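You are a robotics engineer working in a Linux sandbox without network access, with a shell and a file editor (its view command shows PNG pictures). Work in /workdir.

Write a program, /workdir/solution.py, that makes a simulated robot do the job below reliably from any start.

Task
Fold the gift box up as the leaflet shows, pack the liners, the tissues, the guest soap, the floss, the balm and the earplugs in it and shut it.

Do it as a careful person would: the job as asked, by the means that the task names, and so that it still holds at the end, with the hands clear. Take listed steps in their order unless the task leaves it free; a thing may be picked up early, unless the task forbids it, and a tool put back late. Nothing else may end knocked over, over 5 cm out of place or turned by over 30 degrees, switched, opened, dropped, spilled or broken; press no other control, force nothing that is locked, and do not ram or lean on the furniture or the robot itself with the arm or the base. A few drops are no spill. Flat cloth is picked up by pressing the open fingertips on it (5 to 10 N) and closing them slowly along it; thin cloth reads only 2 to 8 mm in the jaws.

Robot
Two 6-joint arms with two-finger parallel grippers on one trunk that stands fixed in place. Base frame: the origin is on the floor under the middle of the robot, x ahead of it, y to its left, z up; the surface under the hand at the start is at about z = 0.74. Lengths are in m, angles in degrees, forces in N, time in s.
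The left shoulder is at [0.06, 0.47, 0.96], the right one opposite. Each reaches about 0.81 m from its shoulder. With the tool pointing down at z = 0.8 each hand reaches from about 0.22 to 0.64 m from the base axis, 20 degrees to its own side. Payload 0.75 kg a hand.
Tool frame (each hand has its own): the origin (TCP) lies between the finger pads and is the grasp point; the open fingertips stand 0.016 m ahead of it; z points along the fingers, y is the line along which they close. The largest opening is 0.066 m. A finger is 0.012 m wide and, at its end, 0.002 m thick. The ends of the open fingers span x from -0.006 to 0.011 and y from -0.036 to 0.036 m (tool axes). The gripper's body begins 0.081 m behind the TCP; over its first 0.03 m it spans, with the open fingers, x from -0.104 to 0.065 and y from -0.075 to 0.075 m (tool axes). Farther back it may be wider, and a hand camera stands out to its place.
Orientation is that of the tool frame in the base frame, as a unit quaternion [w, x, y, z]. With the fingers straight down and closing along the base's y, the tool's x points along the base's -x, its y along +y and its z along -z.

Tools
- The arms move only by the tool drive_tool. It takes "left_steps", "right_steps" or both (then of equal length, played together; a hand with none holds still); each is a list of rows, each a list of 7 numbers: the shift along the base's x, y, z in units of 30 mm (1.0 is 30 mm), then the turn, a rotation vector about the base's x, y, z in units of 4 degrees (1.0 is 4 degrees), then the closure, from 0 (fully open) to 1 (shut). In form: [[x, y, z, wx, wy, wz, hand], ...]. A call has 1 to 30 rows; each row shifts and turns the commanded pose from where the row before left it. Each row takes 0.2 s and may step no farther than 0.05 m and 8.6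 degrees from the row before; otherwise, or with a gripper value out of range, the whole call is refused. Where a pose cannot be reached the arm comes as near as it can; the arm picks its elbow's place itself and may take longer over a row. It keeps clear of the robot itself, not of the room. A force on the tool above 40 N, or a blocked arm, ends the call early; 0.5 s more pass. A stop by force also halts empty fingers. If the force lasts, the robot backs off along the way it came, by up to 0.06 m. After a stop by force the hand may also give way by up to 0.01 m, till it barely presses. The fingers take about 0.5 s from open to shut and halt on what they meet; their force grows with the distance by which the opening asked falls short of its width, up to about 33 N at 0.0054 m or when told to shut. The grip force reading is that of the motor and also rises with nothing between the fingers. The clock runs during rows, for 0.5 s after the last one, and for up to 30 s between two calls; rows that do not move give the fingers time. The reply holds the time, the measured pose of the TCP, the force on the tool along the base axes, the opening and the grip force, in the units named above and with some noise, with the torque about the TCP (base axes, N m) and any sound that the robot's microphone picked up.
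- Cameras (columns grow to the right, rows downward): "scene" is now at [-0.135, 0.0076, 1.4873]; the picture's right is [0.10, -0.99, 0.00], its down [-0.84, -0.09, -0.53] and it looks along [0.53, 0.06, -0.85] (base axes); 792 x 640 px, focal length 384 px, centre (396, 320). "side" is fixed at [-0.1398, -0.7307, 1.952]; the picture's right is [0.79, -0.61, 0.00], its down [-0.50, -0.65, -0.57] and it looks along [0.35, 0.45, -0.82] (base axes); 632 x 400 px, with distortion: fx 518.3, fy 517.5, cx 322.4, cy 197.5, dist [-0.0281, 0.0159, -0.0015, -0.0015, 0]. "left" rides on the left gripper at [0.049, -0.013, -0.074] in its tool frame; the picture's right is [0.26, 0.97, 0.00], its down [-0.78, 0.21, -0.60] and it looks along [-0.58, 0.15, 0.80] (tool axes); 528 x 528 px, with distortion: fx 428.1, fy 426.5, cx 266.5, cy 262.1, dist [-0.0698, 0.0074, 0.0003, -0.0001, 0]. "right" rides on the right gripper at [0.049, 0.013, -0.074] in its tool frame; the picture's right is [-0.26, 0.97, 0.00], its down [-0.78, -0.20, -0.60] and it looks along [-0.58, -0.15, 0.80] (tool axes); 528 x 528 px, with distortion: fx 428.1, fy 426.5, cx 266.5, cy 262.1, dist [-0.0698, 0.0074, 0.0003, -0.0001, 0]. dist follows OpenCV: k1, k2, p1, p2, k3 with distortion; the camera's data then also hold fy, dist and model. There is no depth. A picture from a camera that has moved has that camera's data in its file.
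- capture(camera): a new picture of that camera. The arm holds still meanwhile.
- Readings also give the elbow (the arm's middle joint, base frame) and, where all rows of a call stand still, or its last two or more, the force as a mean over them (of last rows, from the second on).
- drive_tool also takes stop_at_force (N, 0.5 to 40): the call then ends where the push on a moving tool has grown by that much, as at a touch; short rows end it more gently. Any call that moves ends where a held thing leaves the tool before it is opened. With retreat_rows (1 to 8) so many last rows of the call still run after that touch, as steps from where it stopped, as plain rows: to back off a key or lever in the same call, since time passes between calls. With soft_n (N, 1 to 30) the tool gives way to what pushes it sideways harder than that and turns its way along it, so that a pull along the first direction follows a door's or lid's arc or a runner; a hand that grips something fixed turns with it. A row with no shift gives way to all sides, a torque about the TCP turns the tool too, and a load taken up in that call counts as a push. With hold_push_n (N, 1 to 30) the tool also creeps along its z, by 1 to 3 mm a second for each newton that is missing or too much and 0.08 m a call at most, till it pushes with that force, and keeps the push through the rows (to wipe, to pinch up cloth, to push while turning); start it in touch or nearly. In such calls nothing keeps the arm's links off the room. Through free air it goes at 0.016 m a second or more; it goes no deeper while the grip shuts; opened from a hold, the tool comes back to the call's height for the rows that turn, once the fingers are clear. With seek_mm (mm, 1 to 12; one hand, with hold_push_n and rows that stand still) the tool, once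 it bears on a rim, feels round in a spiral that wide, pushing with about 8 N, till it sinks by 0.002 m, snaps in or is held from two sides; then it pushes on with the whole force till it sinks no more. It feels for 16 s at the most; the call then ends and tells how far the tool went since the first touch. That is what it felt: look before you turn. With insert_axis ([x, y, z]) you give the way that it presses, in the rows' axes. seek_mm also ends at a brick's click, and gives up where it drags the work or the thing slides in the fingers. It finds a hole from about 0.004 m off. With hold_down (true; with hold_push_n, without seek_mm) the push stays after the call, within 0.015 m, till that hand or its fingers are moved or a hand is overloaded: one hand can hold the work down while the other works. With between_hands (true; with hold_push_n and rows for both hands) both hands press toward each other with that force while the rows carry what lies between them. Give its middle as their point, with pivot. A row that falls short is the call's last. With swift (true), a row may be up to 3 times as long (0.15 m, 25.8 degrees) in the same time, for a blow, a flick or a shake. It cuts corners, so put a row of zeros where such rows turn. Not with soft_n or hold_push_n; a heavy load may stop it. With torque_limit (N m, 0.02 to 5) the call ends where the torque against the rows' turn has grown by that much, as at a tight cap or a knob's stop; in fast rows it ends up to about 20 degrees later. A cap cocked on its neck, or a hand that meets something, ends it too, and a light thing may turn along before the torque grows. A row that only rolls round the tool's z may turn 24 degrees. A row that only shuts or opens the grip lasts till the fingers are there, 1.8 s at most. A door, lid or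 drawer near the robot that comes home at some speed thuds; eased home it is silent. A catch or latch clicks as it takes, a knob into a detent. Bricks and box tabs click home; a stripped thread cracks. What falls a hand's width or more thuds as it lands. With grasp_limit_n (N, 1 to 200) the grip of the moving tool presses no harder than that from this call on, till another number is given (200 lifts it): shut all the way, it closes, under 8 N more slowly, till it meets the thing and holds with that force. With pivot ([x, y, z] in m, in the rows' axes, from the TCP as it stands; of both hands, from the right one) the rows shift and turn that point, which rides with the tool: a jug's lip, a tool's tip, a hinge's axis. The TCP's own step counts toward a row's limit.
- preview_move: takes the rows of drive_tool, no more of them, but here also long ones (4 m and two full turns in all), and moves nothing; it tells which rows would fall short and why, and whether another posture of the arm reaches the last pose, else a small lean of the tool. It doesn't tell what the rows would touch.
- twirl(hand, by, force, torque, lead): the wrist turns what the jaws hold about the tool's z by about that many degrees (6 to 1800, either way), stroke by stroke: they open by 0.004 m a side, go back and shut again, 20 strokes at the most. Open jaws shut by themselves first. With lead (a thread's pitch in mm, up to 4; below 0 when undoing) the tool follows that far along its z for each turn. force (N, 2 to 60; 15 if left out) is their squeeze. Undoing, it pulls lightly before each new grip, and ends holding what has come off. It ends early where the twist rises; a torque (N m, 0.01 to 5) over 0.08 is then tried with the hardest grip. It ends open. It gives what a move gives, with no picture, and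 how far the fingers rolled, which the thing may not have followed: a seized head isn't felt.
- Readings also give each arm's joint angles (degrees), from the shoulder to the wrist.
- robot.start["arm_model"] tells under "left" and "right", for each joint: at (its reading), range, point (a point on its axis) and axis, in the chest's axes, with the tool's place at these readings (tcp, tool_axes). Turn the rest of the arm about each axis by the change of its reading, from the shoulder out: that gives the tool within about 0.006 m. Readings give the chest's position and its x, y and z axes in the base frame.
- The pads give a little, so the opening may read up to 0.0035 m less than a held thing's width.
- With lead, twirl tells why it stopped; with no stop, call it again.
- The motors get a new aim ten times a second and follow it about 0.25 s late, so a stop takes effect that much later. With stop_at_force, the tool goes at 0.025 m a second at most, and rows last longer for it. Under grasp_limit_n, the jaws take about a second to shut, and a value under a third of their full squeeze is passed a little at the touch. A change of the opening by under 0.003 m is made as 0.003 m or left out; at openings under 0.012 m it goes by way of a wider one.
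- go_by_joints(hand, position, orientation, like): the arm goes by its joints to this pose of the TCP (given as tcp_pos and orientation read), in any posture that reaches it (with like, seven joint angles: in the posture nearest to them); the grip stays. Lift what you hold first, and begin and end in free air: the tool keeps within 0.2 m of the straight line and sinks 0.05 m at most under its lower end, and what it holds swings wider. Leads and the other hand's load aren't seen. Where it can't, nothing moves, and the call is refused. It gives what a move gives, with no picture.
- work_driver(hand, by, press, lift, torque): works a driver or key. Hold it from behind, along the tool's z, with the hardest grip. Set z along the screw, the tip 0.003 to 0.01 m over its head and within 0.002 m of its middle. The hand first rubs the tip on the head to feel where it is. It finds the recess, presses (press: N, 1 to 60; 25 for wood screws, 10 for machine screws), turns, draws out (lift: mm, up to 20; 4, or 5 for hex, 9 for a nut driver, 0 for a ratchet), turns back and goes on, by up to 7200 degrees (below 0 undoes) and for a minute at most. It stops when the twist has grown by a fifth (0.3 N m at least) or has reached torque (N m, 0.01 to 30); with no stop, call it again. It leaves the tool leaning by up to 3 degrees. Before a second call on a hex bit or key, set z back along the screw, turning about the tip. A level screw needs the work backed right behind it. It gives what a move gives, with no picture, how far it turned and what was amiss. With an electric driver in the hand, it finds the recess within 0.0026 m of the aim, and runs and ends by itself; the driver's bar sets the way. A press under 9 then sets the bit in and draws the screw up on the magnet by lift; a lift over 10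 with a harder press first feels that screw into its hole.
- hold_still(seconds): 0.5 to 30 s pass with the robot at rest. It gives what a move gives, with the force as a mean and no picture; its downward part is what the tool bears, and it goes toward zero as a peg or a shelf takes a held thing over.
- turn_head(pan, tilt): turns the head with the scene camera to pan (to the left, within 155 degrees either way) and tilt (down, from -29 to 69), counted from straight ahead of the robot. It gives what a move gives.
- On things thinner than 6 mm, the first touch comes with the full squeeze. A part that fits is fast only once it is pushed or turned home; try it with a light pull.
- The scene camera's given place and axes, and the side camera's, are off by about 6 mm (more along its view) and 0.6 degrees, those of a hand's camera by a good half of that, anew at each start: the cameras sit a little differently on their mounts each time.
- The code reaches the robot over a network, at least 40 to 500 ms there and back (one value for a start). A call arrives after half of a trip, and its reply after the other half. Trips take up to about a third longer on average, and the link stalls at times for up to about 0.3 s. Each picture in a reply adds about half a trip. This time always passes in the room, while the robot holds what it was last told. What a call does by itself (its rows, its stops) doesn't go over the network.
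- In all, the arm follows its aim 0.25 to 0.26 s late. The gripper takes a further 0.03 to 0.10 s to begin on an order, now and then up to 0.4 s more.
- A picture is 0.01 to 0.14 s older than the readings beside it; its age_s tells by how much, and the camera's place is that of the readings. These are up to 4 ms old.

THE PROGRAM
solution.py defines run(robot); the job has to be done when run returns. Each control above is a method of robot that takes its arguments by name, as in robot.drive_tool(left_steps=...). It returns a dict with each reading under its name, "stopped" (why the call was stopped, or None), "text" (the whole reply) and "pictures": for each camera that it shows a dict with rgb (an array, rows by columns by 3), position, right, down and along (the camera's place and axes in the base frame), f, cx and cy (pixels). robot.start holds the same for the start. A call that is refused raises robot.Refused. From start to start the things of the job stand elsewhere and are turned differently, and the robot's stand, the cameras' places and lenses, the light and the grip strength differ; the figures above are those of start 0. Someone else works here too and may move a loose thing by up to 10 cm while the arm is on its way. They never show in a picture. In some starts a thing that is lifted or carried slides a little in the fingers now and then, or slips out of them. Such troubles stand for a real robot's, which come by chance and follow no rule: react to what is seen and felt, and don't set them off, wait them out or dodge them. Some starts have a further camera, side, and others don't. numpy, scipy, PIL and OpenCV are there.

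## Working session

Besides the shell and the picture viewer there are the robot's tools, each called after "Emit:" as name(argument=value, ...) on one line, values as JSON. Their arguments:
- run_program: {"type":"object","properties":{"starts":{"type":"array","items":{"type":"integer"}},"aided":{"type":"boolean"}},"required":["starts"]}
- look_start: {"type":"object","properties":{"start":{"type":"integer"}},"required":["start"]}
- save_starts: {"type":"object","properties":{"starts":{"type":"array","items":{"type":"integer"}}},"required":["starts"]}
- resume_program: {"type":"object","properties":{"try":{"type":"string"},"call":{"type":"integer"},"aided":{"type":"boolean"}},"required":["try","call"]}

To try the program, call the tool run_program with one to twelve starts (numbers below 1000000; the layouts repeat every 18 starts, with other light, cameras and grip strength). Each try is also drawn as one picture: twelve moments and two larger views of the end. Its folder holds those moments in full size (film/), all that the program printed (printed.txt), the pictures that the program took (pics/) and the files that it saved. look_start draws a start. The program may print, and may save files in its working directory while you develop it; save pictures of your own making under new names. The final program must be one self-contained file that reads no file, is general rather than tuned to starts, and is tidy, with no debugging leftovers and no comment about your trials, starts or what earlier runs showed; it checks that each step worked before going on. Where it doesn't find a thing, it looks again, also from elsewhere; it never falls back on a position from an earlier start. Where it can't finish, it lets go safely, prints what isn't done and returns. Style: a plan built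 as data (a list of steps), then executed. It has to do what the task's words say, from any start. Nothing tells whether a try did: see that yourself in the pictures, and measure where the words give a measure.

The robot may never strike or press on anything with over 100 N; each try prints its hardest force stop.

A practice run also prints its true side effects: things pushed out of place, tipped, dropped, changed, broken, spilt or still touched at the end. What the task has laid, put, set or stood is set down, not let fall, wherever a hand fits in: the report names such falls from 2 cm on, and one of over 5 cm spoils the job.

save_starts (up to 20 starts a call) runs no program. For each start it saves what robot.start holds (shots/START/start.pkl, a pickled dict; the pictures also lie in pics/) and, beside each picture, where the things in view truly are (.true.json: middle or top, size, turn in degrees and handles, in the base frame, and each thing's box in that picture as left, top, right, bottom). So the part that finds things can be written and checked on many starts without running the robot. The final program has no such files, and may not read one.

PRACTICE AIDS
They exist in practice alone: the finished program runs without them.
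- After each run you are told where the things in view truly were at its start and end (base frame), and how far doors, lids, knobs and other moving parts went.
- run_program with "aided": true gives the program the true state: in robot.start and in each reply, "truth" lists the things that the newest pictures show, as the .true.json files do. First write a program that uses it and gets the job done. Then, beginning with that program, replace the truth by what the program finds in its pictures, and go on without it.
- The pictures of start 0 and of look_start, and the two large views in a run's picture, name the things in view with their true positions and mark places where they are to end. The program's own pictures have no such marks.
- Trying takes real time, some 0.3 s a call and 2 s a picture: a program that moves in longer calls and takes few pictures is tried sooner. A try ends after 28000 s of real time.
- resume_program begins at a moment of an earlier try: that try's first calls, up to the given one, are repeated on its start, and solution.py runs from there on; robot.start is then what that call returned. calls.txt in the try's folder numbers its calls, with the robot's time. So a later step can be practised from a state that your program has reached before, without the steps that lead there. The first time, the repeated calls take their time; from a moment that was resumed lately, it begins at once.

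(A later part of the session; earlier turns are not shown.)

```bash
cd /workdir && cat exp.py && wc -l src/*.py && cat mk.sh l1 lg
```

```text
def run(robot):
    j = resume(robot, '088_start12/a')
    N = lambda tag: j.note(tag, (None,), ('back', 'lid', 'flap', 'back ear+', 'back ear-'))
    tip, take, held, swing = raise_ways(j.box, j.back_grip())
    j.move({j.left: j.left.way_to(aim_of(tip[0]), CLEAR) + tip, j.right: j.right.way_to(take[0], CLEAR)}, grasp_limit_n=200); N('tipped')
    j.move({j.right: take}); N('taken')
    cuts = [0, 2, 5, 8, 10, 13, 16, 19, 22, 24, 30]
    for a, b in zip(cuts, cuts[1:]):
        j.move({j.left: held[a:b], j.right: swing[a:b]}); N('to%d' % b)
    j.move({j.right: swing[30:]}); N('off')
  108 src/a_geometry.py
  255 src/b_arms.py
  128 src/c_box.py
  196 src/d_sight.py
  106 src/e_hands.py
  246 src/f_ways.py
   49 src/g_goods.py
  354 src/h_job.py
   41 src/i_plan.py
  159 src/x_dev.py
 1642 total
#!/bin/bash
cd /workdir; cat src/[a-w]_*.py src/x_dev.py $1 > solution.py; python3 -c "import solution"
#!/bin/bash
d=$(ls -d /workdir/runs/* | sort | tail -1); basename $d; grep -v '^$' $d/log.txt | tr -s ' ' | cut -c1-${W:-250}
#!/bin/bash
# lg [n newest runs]: short logs
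for d in $(ls -d /workdir/runs/* | sort | tail -${1:-1}); do echo "#### $(basename $d)"; grep -v '^   \[' $d/log.txt | sed -e 's/; the commanded pose is now the measured one//' -e 's/ (the readings are from after the stop)//' -e 's/the force on the tool passed its limit/FORCE/' | grep -v 'an arm was stopped' | awk '/^==/{printf "\n%s %s %s:", $1,$2,$NF; next} {sub(/^ +see /," | "); printf "%s", $0} END{print ""}' | tr -s ' ' | cut -c1-${W:-900}; done
```

Emit:
resume_program(try="088_start12", call=275, aided=true)

```text
start 12: the program ran to its end; ended at 757 s after 28 calls; force stops 0; side effects: care box right side is still touched; picture: runs/089_start12/film.png
truly, at the start (base frame, m): gift box middle [0.392, -0.092, 0.741], turned 175.0 degrees; liners middle [0.408, 0.285, 0.757], turned -23.0 degrees; gift box inside top [0.392, -0.093, 0.743], turned 175.0 degrees; tissues middle [0.45, 0.183, 0.757], turned -19.0 degrees; guest soap middle [0.377, 0.213, 0.754], turned -27.0 degrees; floss middle [0.552, 0.224, 0.752], turned -118.0 degrees; balm middle [0.48, 0.255, 0.753], turned -103.0 degrees; earplugs middle [0.521, 0.153, 0.756], turned -21.0 degrees; gift box front wall middle [0.401, 0.01, 0.741], turned to -0.0 degrees (shut 90.0, open 0.0); gift box right side middle [0.266, -0.08, 0.741], turned to 0.0 degrees (shut 90.0, open 0.0); gift box wall top middle [0.404, 0.038, 0.741], turned to -0.0 degrees (shut 90.0, open 0.0); gift box right front ear middle [0.276, 0.022, 0.741], turned to -0.0 degrees (shut 90.0, open 0.0); gift box inner wall middle [0.407, 0.066, 0.741], turned to -0.0 degrees (shut 90.0, open 0.0); gift box back wall middle [0.383, -0.193, 0.741], turned to -0.0 degrees (shut 90.0, open 0.0);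 gift box right back ear middle [0.257, -0.181, 0.741], turned to 0.0 degrees (shut 90.0, open 0.0); gift box left side middle [0.518, -0.103, 0.741], turned to 0.0 degrees (shut 90.0, open 0.0)
truly, at the end (base frame, m): gift box middle [0.405, -0.132, 0.741], turned -179.0 degrees; liners middle [0.408, 0.285, 0.757], turned -23.0 degrees; gift box inside top [0.405, -0.133, 0.743], turned -179.0 degrees; tissues middle [0.45, 0.183, 0.757], turned -19.0 degrees; guest soap middle [0.377, 0.213, 0.754], turned -27.0 degrees; floss middle [0.552, 0.224, 0.752], turned -118.0 degrees; balm middle [0.48, 0.255, 0.753], turned -103.0 degrees; earplugs middle [0.521, 0.153, 0.756], turned -21.0 degrees; gift box right side middle [0.303, -0.134, 0.767], turned to 89.0 degrees (shut 90.0, open 0.0); gift box right back ear middle [0.333, -0.206, 0.767], turned to 90.2 degrees (shut 90.0, open 0.0); gift box lid flap middle [0.409, -0.365, 0.886], turned to -0.9 degrees (shut 90.0, open 0.0); gift box right front ear middle [0.331, -0.06, 0.767], turned to 89.6 degrees (shut 90.0, open 0.0); gift box inner wall middle [0.404, -0.062, 0.768], turned to 98.5 degrees (shut 90.0, open 0.0); gift box wall top middle [0.404, -0.058, 0.792], turned to 80.5 degrees (shut 90.0, open 0.0); gift box front wall middle [0.404, -0.055, 0.767], turned to 89.5 degrees (shut 90.0, open 0.0); gift box back wall middle [0.407, -0.229, 0.756], turned to 34.8 degrees (shut 90.0, open 0.0)
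truly, parts that move: gift box front wall turns from 90 (shut) to 0 (open) degrees: -0 at the start, -0 to 89.8 on the way, 89.5 at the end; gift box right side turns from 90 (shut) to 0 (open) degrees: 0 at the start, 0 to 89 on the way, 89 at the end; gift box wall top turns from 90 (shut) to 0 (open) degrees: -0 at the start, -0 to 80.5 on the way, 80.5 at the end; gift box right front ear turns from 90 (shut) to 0 (open) degrees: -0 at the start, -0 to 89.6 on the way, 89.6 at the end; gift box inner wall turns from 90 (shut) to 0 (open) degrees: -0 at the start, -0 to 107.1 on the way, 98.5 at the end; gift box back wall turns from 90 (shut) to 0 (open) degrees: -0 at the start, -1.4 to 80.8 on the way, 34.8 at the end; gift box right back ear turns from 90 (shut) to 0 (open) degrees: 0 at the start, 0 to 90.3 on the way, 90.2 at the end; gift box left side turns from 90 (shut) to 0 (open) degrees: 0 at the start, 0 to 88.8 on the way, 88.8 at the end
```

```bash
cd /workdir && ./l1; cat src/c_box.py src/f_ways.py
```

```text
089_start12
 tipped #279 l e[2 0 1] F[ 7 -12 -8] g2/0 r e[ 1 -1 0] F[-1 0 3] g66/66 | [ 2 12] 0 be- 90 back -1 
 taken #281 l e[2 1 1] F[ 6 -8 -8] g2/0 r e[ 2 -1 1] F[ 0 -1 4] g2/0 | [ 3 14] 0 flap 1 be- 90 lid -2 
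 to2 #283 l e[ 3 2 -1] F[-6 7 5] g2/0 r e[ 1 -1 0] F[-1 4 3] g2/0 | [ 3 14] 0 be- 90 lid -1 
 to5 #285 l e[ 3 2 -2] F[-4 6 4] g2/0 r e[ 1 -3 -1] F[ 7 0 -10] g2/0 | [4 9] 0 be- 90 lid 3 
 to8 #287 l e[ 3 3 -2] F[-7 11 9] g2/0 r e[ 2 -3 -2] F[ 8 -1 -9] g2/0 | [4 4] 0 flap -1 be- 90 lid 8 
 to10 #289 l e[ 4 3 -2] F[-7 13 10] g2/0 r e[ 2 -4 -2] F[ 8 -2 -9] g2/0 | [4 2] 0 flap -1 be- 90 lid 10 
 to13 #291 l e[ 4 3 -2] F[ 0 4 11] g2/0 r e[ 3 -4 -1] F[ 8 -5 -4] g2/0 | [5 2] 0 flap -1 be- 90 lid 13 
 to16 #293 l e[ 4 3 -2] F[-8 20 11] g2/0 r e[ 4 -5 1] F[ 0 -3 0] g2/0 | [5 2] 0 flap -1 be- 90 lid 14 back 49 
 to19 #295 l e[ 4 2 -2] F[-4 11 10] g2/0 r e[ 5 -4 2] F[-7 -6 0] g2/0 | [5 2] 0 flap -2 be- 90 lid 22 back 63 
 to22 #297 l e[ 4 1 -2] F[-7 17 10] g2/0 r e[ 4 -3 3] F[-7 -8 2] g2/0 | [5 2] 1 flap -3 be- 90 lid 25 back 81 
 to24 #299 l e[ 4 1 -2] F[-6 14 10] g2/0 r e[ 4 -2 3] F[-7 -8 2] g2/0 | [4 2] 1 flap -4 be- 90 lid 25 back 81 
 to30 #301 l e[ 4 1 -2] F[-4 12 10] g2/0 r e[ 4 -4 2] F[ 2 -2 5] g2/0 | [4 1] 0 flap -3 be- 90 lid 15 
 off #303 l e[ 4 1 -2] F[-4 10 10] g2/0 r e[ 2 0 -2] F[ 1 1 -6] g50/50 | [4 0] 0 be- 90 flap -1 back 35 

# ----------------------------------------------------------------- the box
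# Box frame: origin on the table under the floor's middle, y toward the front wall, z up.
# Side +1 is the one at +x. Outlines are those of the flat blank, in mm.

CARD = 3 * MM
HALF_WIDTH, HALF_DEPTH, HEIGHT = 101.5 * MM, 76.5 * MM, 51 * MM


def mirrored(half):
    return half + [(-x, y) for x, y in half[::-1]]


def make_panels():
    """Each panel's parent, a point on its crease, the crease's axis, and its outline."""
    panels = {
        'floor': (None, (0, 0), (1, 0), mirrored([(101.5, -76.5), (101.5, 76.5)])),
        'front': ('floor', (0, 76.5), (1, 0), mirrored([(103, 76.5), (103, 126.8)])),
        'rim': ('front', (0, 126.8), (1, 0), mirrored([(99, 126.8), (99, 133.3)])),
        'inner': ('rim', (0, 133.3), (1, 0), mirrored([(99, 133.3), (96.1, 182.3), (73.5, 182.3), (72, 185.3),
                                                       (40, 185.3), (38.5, 182.3)])),
        'back': ('floor', (0, -76.5), (-1, 0), mirrored([(102.5, -127), (102.5, -76.5)])),
        'lid': ('back', (0, -127), (-1, 0), mirrored([(98, -270.5), (98, -127)])),
        'flap': ('lid', (0, -270.5), (-1, 0), mirrored([(80.8, -312.3), (93, -270.5)])),
    }
    for s, sign in ((1, '+'), (-1, '-')):
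        def half(outline):
            return [(s * x, y) for x, y in outline][::s]
        panels['side' + sign] = ('floor', (s * 101.5, 0), (0, -s), half([(101.5, -73.5), (152, -73.5), (152, 73.5), (101.5, 73.5)]))
        panels['front ear' + sign] = ('side' + sign, (0, 73.5), (1, 0),
                                      half([(105, 73.5), (150.1, 73.5), (150.1, 113.7), (140, 133.8), (105, 133.8)]))
        panels['back ear' + sign] = ('side' + sign, (0, -73.5), (-1, 0),
                                     half([(105, -131), (140, -131), (150.1, -111), (150.1, -73.5), (105, -73.5)]))
        panels['wing' + sign] = ('lid', (s * 98, 0), (0, -s), half([(98, -263), (139.5, -247.2), (139.5, -180), (131.5, -162.5),
                                                                    (122, -147), (112, -137.3), (98, -131.5)]))
    return {name: (parent, np.array([*point, 0]) * MM + UP * CARD / 2, np.array([*axis, 0.0]),
                   np.c_[np.array(outline) * MM, np.full(len(outline), CARD / 2)])
            for name, (parent, point, axis, outline) in panels.items()}


PANELS = make_panels()
SLOTS = [np.array([(37.7, 68.3), (37.7, 72.8), (74.4, 72.8), (74.4, 68.3)])[::s] * [s * MM, MM] for s in (1, -1)]


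class Box:
    """Where the box lies and how far each crease is folded."""

    def __init__(self, pose, folds=None):
        self.pose = pose
        self.folds = {name: 0.0 for name in PANELS}
        self.folds.update(folds or {})

    def changed(self, folds):
        return Box(self.pose, {**self.folds, **folds})

    def frames(self):
        """For each panel, the motion from the flat blank's coordinates to the base frame."""
        frames = {}
        for name, (parent, point, axis, _) in PANELS.items():
            frames[name] = frames[parent] @ about(point, axis, self.folds[name]) if parent else self.pose
        return frames

    def raised_points(self):
        points = np.vstack([frame(PANEL_POINTS[name]) for name, frame in self.frames().items()])
        return points[points[:, 2] > TABLE + 8 * MM]


def panel_points(outline, pitch=8 * MM):
    """Points all over a panel."""
    low, high = outline.min(0), outline.max(0)
    grid = np.stack(np.meshgrid(span(low[0], high[0], pitch), span(low[1], high[1], pitch), low[2]), -1).reshape(-1, 3)
    contour = (outline[:, :2] / MM).astype(np.float32)
    return grid[[cv2.pointPolygonTest(contour, tuple(point[:2] / MM), True) > -1 for point in grid]]


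PANEL_POINTS = {name: panel_points(panel[3]) for name, panel in PANELS.items()}


def flat_mask(resolution, margin=0.04):
    """The flat blank as a picture from above, and the box coordinates of its first pixel."""
    corner = np.array([-0.152, -0.313]) - margin
    size = np.ceil((np.array([0.304, 0.499]) + 2 * margin) / resolution).astype(int)
    mask = np.zeros(size[::-1], np.uint8)
    for _, _, _, outline in PANELS.values():
        cv2.fillPoly(mask, [np.round((outline[:, :2] - corner) / resolution * 16).astype(np.int32)], 1, shift=4)
    return mask, corner


def flat_edges():
    """Points along the flat blank's cut edges, with their outward normals."""
    mask, corner = flat_mask(0.5 * MM)
    points, normals = [], []
    for outline in [panel[3][:, :2] for panel in PANELS.values()] + SLOTS:
        for a, b in zip(outline, np.roll(outline, -1, 0)):
            length = np.linalg.norm(b - a)
            normal = unit([b[1] - a[1], a[0] - b[0]])
            for along in np.arange(3 * MM, length - 2.9 * MM, 5 * MM):
                point = a + unit(b - a) * along
                column, row = np.round((point + 5 * MM * normal - corner) / (0.5 * MM)).astype(int)
                if not mask[row, column] or any(outline is slot for slot in SLOTS):
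                    points.append([*point, CARD])
                    normals.append([*normal, 0])
    return np.array(points), np.array(normals)


FLAT_EDGES = flat_edges()



class Crease:
    """A place on a panel's crease, and the arcs that the panel sweeps about it."""

    def __init__(self, box, name, along=0.0):
        parent, point, axis, _ = PANELS[name]
        frame = box.frames()[parent]
        self.origin = frame(point + np.abs(axis) * along)
        self.axis, self.inward = frame.R @ axis, frame.R[:, 2]
        self.out = np.cross(self.inward, self.axis)

    def radial(self, angle):
        return turn(self.axis, angle) @ self.out

    def tangent(self, angle):
        return turn(self.axis, angle) @ self.inward

    def outside(self, angle, radius):
        """A point on the panel's outer face."""
        return self.origin + radius * self.radial(angle) - CARD / 2 * self.tangent(angle)

# ------------------------------------------------------- the ways of the hands
# A way is a list of aims. Card springs back, so each crease is bent well past where it is to stay.

SIDE_WIDTH = 50.5 * MM
SIGN = {1: '+', -1: '-'}


def through(at, keys, counts):
    """The aims along straight stretches between rows of key values, so many to each stretch."""
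    keys = np.array(keys, float)
    return [at(*(a + k / count * (b - a))) for a, b, count in zip(keys, keys[1:], counts) for k in range(1, count + 1)]


def pry_ways(box, s, peak=48, push=12):
    """The ways to press a finger's pad against a flat side's edge, and to flick the side up by it."""
    crease = Crease(box, 'side' + SIGN[s])

    def at(angle, beyond=0.0, radial=0.0, down=0.0):
        force = -radial * crease.radial(angle) + min(angle / 10, 2.5) * crease.tangent(angle) - down * UP
        R = hand_axes(box.pose.R[:, 0], crease.out * (8 + 2 * s - 0.2 * angle))
        return fingertip_at(crease.outside(angle, SIDE_WIDTH + beyond), R, s, 0.064, force)

    start, last = at(0, 9 * MM), at(20, 10 * MM)
    touch = [start.shifted(UP * 0.03), (start.shifted(UP * 0.01), 0.02), (at(0, 9 * MM, down=4), 0.004), (at(0, 0, 3, 4), 0.003), at(0, 0, push, 4)]
    flick = ([at(0, 0, push, 4)] * 2 + [at(angle, 0, push) for angle in span(0, peak, 6)]
             + [at(peak, 0, push), at(peak - 8, 0, push), at(peak - 16, 0, 5), at(peak - 22, 0, 1), last, last.shifted(UP * 0.04)])
    return touch, flick


def side_way(box, s, peak=147):
    """Takes a side by its raised edge and bends it over as far as it goes."""
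    name = 'side' + SIGN[s]
    crease, first = Crease(box, name, -0.01), box.folds[name]

    def at(angle, share=1.0):
        R = hand_axes(box.pose.R[:, 0], crease.out * np.interp(angle, [40, 90], [2, 12]))
        if angle < 80:
            point = crease.outside(angle, SIDE_WIDTH) - 11 * MM * UP
            point[2] = max(point[2], TABLE + MM)
        else:
            point = crease.outside(angle, SIDE_WIDTH - 10 * MM)
        force = np.interp(angle, [0, 90], [2, 4.5]) * crease.tangent(angle) - np.interp(angle, [30, 70], [4, 0]) * crease.radial(angle)
        return fingertip_at(point, R, s, np.interp(angle, [70, 125], [0.055, 0.02]), force * share)

    start, last = at(first, 0).shifted(crease.out * 0.012), at(70, 0)
    return ([start.shifted(UP * 0.04), (start, 0.01), (at(first), 0.004)] + [at(angle) for angle in span(first, peak, 7)]
            + [at(peak, share=4)] * 12 + [at(peak)] + [at(angle, 0) for angle in span(peak, 70, 9)] + [last.shifted(UP * 0.05)])


def ear_way(box, arm, end, s, peak=135):
    """Takes an ear's far end between the fingers, low down, and turns it past square."""
    name = end + ' ear' + SIGN[s]
    crease, first = Crease(box, name, s * 0.111), box.folds[name]
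    sense = np.sign(crease.axis @ UP)

    def at(angle, limits, back=0.0, force=0.0):
        skew = np.clip(angle - np.interp(angle, [60, 140], [0, 22]), *limits) - angle
        R = hand_axes(-sense * crease.tangent(angle + skew) * [1, 1, 0])
        point = crease.outside(angle, 0.046) - (back + abs(np.sin(np.radians(skew))) * TIP_WIDTH / 2) * crease.tangent(angle)
        return fingertip_at(point, R, sense, 0.013 + 2 * back + 0.0002 * max(skew, 0), force * crease.tangent(angle))

    for limits in [limits for cut in range(0, 55, 3) for limits in ((cut - 3, 180), (-10, 125 - cut))]:
        if arm.follows([at(first, limits, 9 * MM)] + [at(angle, limits) for angle in span(first, peak, 10)]):
            break
    else:
        raise Trouble('an ear is out of reach')
    start, last = at(first, limits, 9 * MM), at(65, limits, 9 * MM)
    return ([start.shifted(crease.axis * sense * 0.045), (start, 0.012)]
            + [at(angle, limits, force=np.interp(angle, [0, 140], [0.5, 2])) for angle in span(first, peak, 8)] + [at(peak, limits, force=2)]
            + [at(angle, limits) for angle in span(peak, 85, 14)] + [last, last.shifted(UP * 0.055)])


def squeeze_way(box, end, s, first=50):
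    """Sweeps a folded ear on with one finger and squeezes it flat against its side."""
    outboard = s * box.pose.R[:, 0]
    R = hand_axes(box.pose.R[:, 0] * (1 if end == 'front' else -1))

    def at(angle, back=0.0, force=0.0):
        crease = Crease(box.changed({'side' + SIGN[s]: np.interp(angle, [70, 150], [84, 95])}), end + ' ear' + SIGN[s], s * 0.131)
        ahead = crease.tangent(angle)
        pad = crease.outside(angle, 0.039) - ahead * (back + np.abs(ahead @ R) @ [9 * MM, 4 * MM, 0]) + outboard * 4 * MM
        gap = (crease.origin - pad) @ outboard + np.interp(angle, [105, 135], [22, 3]) * MM
        return fingertip_at(pad, R, -np.sign(R[:, 1] @ outboard), max(gap, 0.013), force * ahead * abs(ahead @ R[:, 0]))

    start, last = at(first, 5 * MM), at(85, 5 * MM)
    return ([start.shifted(UP * 0.035), (start, 0.012)] + [at(angle, force=3) for angle in span(first, 165, 9)]
            + [at(175).opened(0)] * 7 + [at(angle) for angle in span(160, 95, 13)] + [last, last.shifted(UP * 0.05)])


def side_grip(box, arm, s, along, lean):
    """The aim, with open fingers, at which they would close on an upright side; the wrist leans toward the front."""
    frame = box.changed({'side' + SIGN[s]: 89}).frames()['side' + SIGN[s]]
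    R = hand_axes(box.pose.R[:, 0] * -arm.side, box.pose.R[:, 1] * lean)
    return fingertip_at(frame([s * 0.126, along, CARD / 2]), R, gap=0.04)


def tilt_ways(box, arm, peak=64):
    """Takes a side by its top and tips the floor up about the crease of the front wall, which the other hand keeps flat.
    The first way ends where the crease is slack again, the second lays the box down."""
    crease, grip = Crease(box, 'front'), side_grip(box, arm, 1, -0.01, -45)

    def at(angle, force=0.0):
        return Aim(about(crease.origin, crease.axis, -angle) @ grip.pose, 0.0, force * (turn(crease.axis, -angle) @ UP))

    return ([grip.shifted(UP * 0.05), (grip, 0.015)] + [at(0)] * 4 + [at(angle, min(angle / 10, 2)) for angle in span(0, peak, 5)]
            + [at(peak, 2)] * 9 + [at(angle) for angle in span(peak, peak / 2, 6)],
            [at(angle) for angle in span(peak / 2, 0, 5)] + [grip] * 3 + [grip.shifted(UP * 0.07)])


def curl_way(box):
    """With one fingertip on the front wall and the other finger under the inner wall's edge, rolls the wall top far over."""
    front, rim = box.folds['front'], box.folds['rim'] + box.folds['inner']
    forward = box.pose.R[:, 1]

    def at(front, rim, slope, wider, raised, force):
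        frames = box.changed({'front': front, 'rim': rim, 'inner': 0}).frames()
        point = frames['front']([-0.01, 0.117, CARD + raised * MM])
        R = hand_axes(forward, forward * (90 - slope))
        gap = (frames['inner']([0, 0.1823, 0]) - point) @ R[:, 1] + wider * MM
        return fingertip_at(point, R, -1, min(gap, OPENING), -UP * force)

    slope = max(63, front + rim + 25)
    keys = [[front, rim, slope, 12, 6, 0], [front, rim, slope, 0, 0, 3], [front - 8, 85, 134, 0, 0, 7], [15, 131, 146, 0, 0, 5]]
    start, last = at(*keys[0]), at(front - 8, 72, 105, 22, 5, 0)
    return ([start.backed(0.07), (start, 0.015)] + through(at, keys, (2, 12, 7)) + [at(*keys[-1])] * 8
            + [at(front - 8, 85, 125, 4, 0, 2), last, last.shifted(UP * 0.07)])


def lock_ways(box):
    """Leans the curled inner wall over with one finger, stands the front wall up with the other, and presses the
    inner wall down over the ears till the hand stands astride the two walls."""
    across, forward = box.pose.R[:, 0], box.pose.R[:, 1]

    def at(front, rim, inner, radius, wider, inward, down):
        state = box.changed({'front': front, 'rim': rim, 'inner': inner})
        point = Crease(state, 'inner').outside(inner, radius * MM)
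        lean = np.interp(front + rim + inner, [147, 185, 230, 270], [50, 17, 6, 0])
        R = hand_axes(forward, forward * lean - across * np.interp(lean, [0, 25], [23, 8]))
        wall = Crease(state, 'front')
        normal = -wall.tangent(front)
        gap = np.clip((wall.outside(front, 0) - point) @ normal / (R[:, 1] @ normal) + wider * MM, 0, OPENING)
        return fingertip_at(point, R, -1, gap, -inward * forward - down * UP)

    keys = [[box.folds['front'], box.folds['rim'], box.folds['inner'], 38, 22, 0, 0], [48, 94, 2, 40, 8, 1, 1], [58, 86, 2, 41, 0, 3, 0],
            [83, 64, 0, 41, 0, 2, 0], [88, 84, 8, 40, 3, 0, 4], [89, 88, 20, 40, 5, 0, 12]]
    start = at(*keys[0]).shifted(forward * 0.012)
    way = through(at, keys, (6, 2, 4, 4, 3))
    down = [at(90, 95, inner, 42, 4, 0, np.interp(inner, [35, 62], [15, 7])).opened(0.026) for inner in span(22, 62, 5)]
    return [start.shifted(UP * 0.03), (start, 0.015)] + way[:6], way[6:], down + [astride_aim(box, 0.029).pushing(-UP * 6).opened(0.026)] * 3


def astride_aim(box, gap, roll=0.0):
    """The aim with one fingertip at the foot of the front wall and the other on the floor before the inner wall."""
    R = turn(box.pose.R[:, 0], -roll) @ hand_axes(box.pose.R[:, 1], -box.pose.R[:, 0] * 23)
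    return fingertip_at(box.pose([0, 0.078, CARD + MM]), R, 1, gap, -UP * 2)


def front_grip(box):
    """The aim, with open fingers, at which they would close on the double wall."""
    return fingertip_at(box.pose([0, 0.072, 0.028]), hand_axes(box.pose.R[:, 1], -box.pose.R[:, 0] * 20), gap=0.032)


def flap_aim(box, gap=0.0, pull=0.0, depth=18):
    """The aim that has the flap's edge straight between the fingers."""
    frame = box.frames()['flap']
    R = np.array([np.cross(frame.R[:, 2], frame.R[:, 1]), frame.R[:, 2], frame.R[:, 1]]).T
    return Aim(Pose(frame([0, -0.3123 + depth * MM, CARD / 2]) - R @ (FINGERTIP * [1, 0, 1]), R), gap, -pull * R[:, 2])


def raise_ways(box, grip, tip=20, peak=101):
    """One hand, at its grip on a side, tips the box forward; the other takes the flap, which has come off the table,
    and swings the back wall up by it. The ways to tip, to take, and of both hands while it swings."""
    first = box.folds['back'] - 3

    def tipped(angle):
        return about(box.pose([0, HALF_DEPTH, 0]), box.pose.R[:, 0], -angle)

    def at(angle, back, pull=0.0, press=0.0):
        return flap_aim(Box(tipped(angle) @ box.pose, {**box.folds, 'back': back}), pull=pull, depth=22)

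    def held(angle, back=0.0, pull=0.0, press=0.0):
        return Aim(tipped(angle) @ grip.pose, 0.0, -UP * press - at(angle, back, pull).push)

    start, last = at(tip - 2, first).opened(OPENING), at(0, 50).opened(0.05)
    keys = [[tip - 2, first, 0, 0], [tip - 2, first, 6, 0], [0, 28, 6, 5], [0, 42, 1, 8], [0, peak, 0, 8], [0, peak, 0, 8], [0, 50, 0, 8]]
    counts = (2, 8, 3, 9, 2, 6)
    return ([(grip, 0.015)] + [held(0)] * 4 + [held(angle) for angle in span(0, tip, 3)],
            [start.backed(0.05), (start, 0.015)] + [start.opened(0)] * 4,
            through(held, keys, counts), through(at, keys, counts) + [last] * 3 + [last.backed(0.05)])


def wing_ways(box, s, slope=35, peak=152):
    """Takes a wing's front corner between the fingers and rolls it over toward the lid."""
    name = 'wing' + SIGN[s]
    first, lid = box.folds[name], box.folds['lid']

    def at(angle, slope=slope, gap=0.0):
        frame = box.changed({'back': slope - lid, name: angle}).frames()[name]
        along = frame.R @ rot_z(s * np.interp(angle, [50, 135], [0, 21])) @ [0, 1, 0]
        closing = -s * frame.R[:, 2]
        R = np.array([np.cross(closing, along), closing, along]).T
        return Aim(Pose(frame([s * 0.130, -0.241, CARD / 2]) - R @ [FINGERTIP[0], 0, 0.009], R), gap)

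    start, last = at(first, box.folds['back'] + lid, 0.05), at(88, gap=0.03)
    return ([start.backed(0.05), (start, 0.015)] + [start.opened(0)] * 4 + [at(angle) for angle in span(first, peak, 6)],
            [at(peak)] * 15, [at(angle) for angle in span(peak, 88, 6)] + [last] * 3 + [last.backed(0.06)])


def flap_ways(box, slope=20, peak=140):
    """Takes the flap between the fingers and swings it over."""
    def at(angle, gap=0.0):
        return flap_aim(box.changed({'back': slope - box.folds['lid'], 'flap': angle}), gap)

    start, last = flap_aim(box, 0.05), at(peak / 2, 0.04)
    return ([start.backed(0.05), (start, 0.015)] + [start.opened(0)] * 4, [at(angle) for angle in span(box.folds['flap'], peak, 6)] + [at(peak)] * 3,
            [at(angle) for angle in span(peak, peak / 2, 6)] + [last] * 3 + [last.backed(0.05)])


def corner_aim(box, slope, flap, wider, skew=None, push=(0, 0, 0)):
    """The aim that has one fingertip on the lid and the other on the flap, astride the crease between them."""
    back = min(slope, 90)
    frames = box.changed({'back': back, 'lid': slope - back, 'flap': flap}).frames()
    rear, front = frames['lid']([0, -0.2395, 0]), frames['flap']([0, -0.2975, 0])
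    across = box.pose.R[:, 0]
    closing = unit(front - rear) if skew is None else turn(across, -skew) @ -frames['lid'].R[:, 1]
    R = turn(closing, -np.interp(slope, [60, 150], [0, 22])) @ np.array([-across, closing, -np.cross(across, closing)]).T
    gap = np.clip(np.linalg.norm(front - rear) + wider * MM, 0, OPENING)
    return Aim(Pose(rear - R @ [FINGERTIP[0], -gap / 2, FINGERTIP[2]], R), gap, push)


def shut_ways(box):
    """Lifts the lid, pinches the flap far in, lowers the lid with the flap behind the front wall, and lets the flap go."""
    first, flap, forward = box.folds['back'] + box.folds['lid'], box.folds['flap'], box.pose.R[:, 1]

    def at(*shape, **options):
        return corner_aim(box, *shape, **options)

    start = at(first - 3, flap, 40, 100 - first)
    lift = ([start.backed(0.05), (start, 0.015)]
            + [at(slope, flap, 40, np.interp(slope, [first, 78], [100 - first, flap / 2 - 1])) for slope in span(first, 78, 4)])
    pinch = ([at(78, flap, 8), at(78, flap, 0)] + [at(np.interp(angle, [flap, 130], [78, 88]), angle, -2) for angle in span(flap, 130, 8)]
             + [at(slope, 130, -2, push=forward * 2) for slope in span(88, 100, 4)])
    lower = [at(slope, 130, -2, push=forward) for slope in span(100, 170, 4)]
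    keys = ((171, 125, -2), (171, 112, 0), (172, 98, 2, 35), (174, 96, 10, 12), (177, 93, 10, -3), (180, 90, 10, -10), (180, 90, 10, -10))
    return lift, pinch, lower, [at(*key, push=-UP * 3) for key in keys]
```

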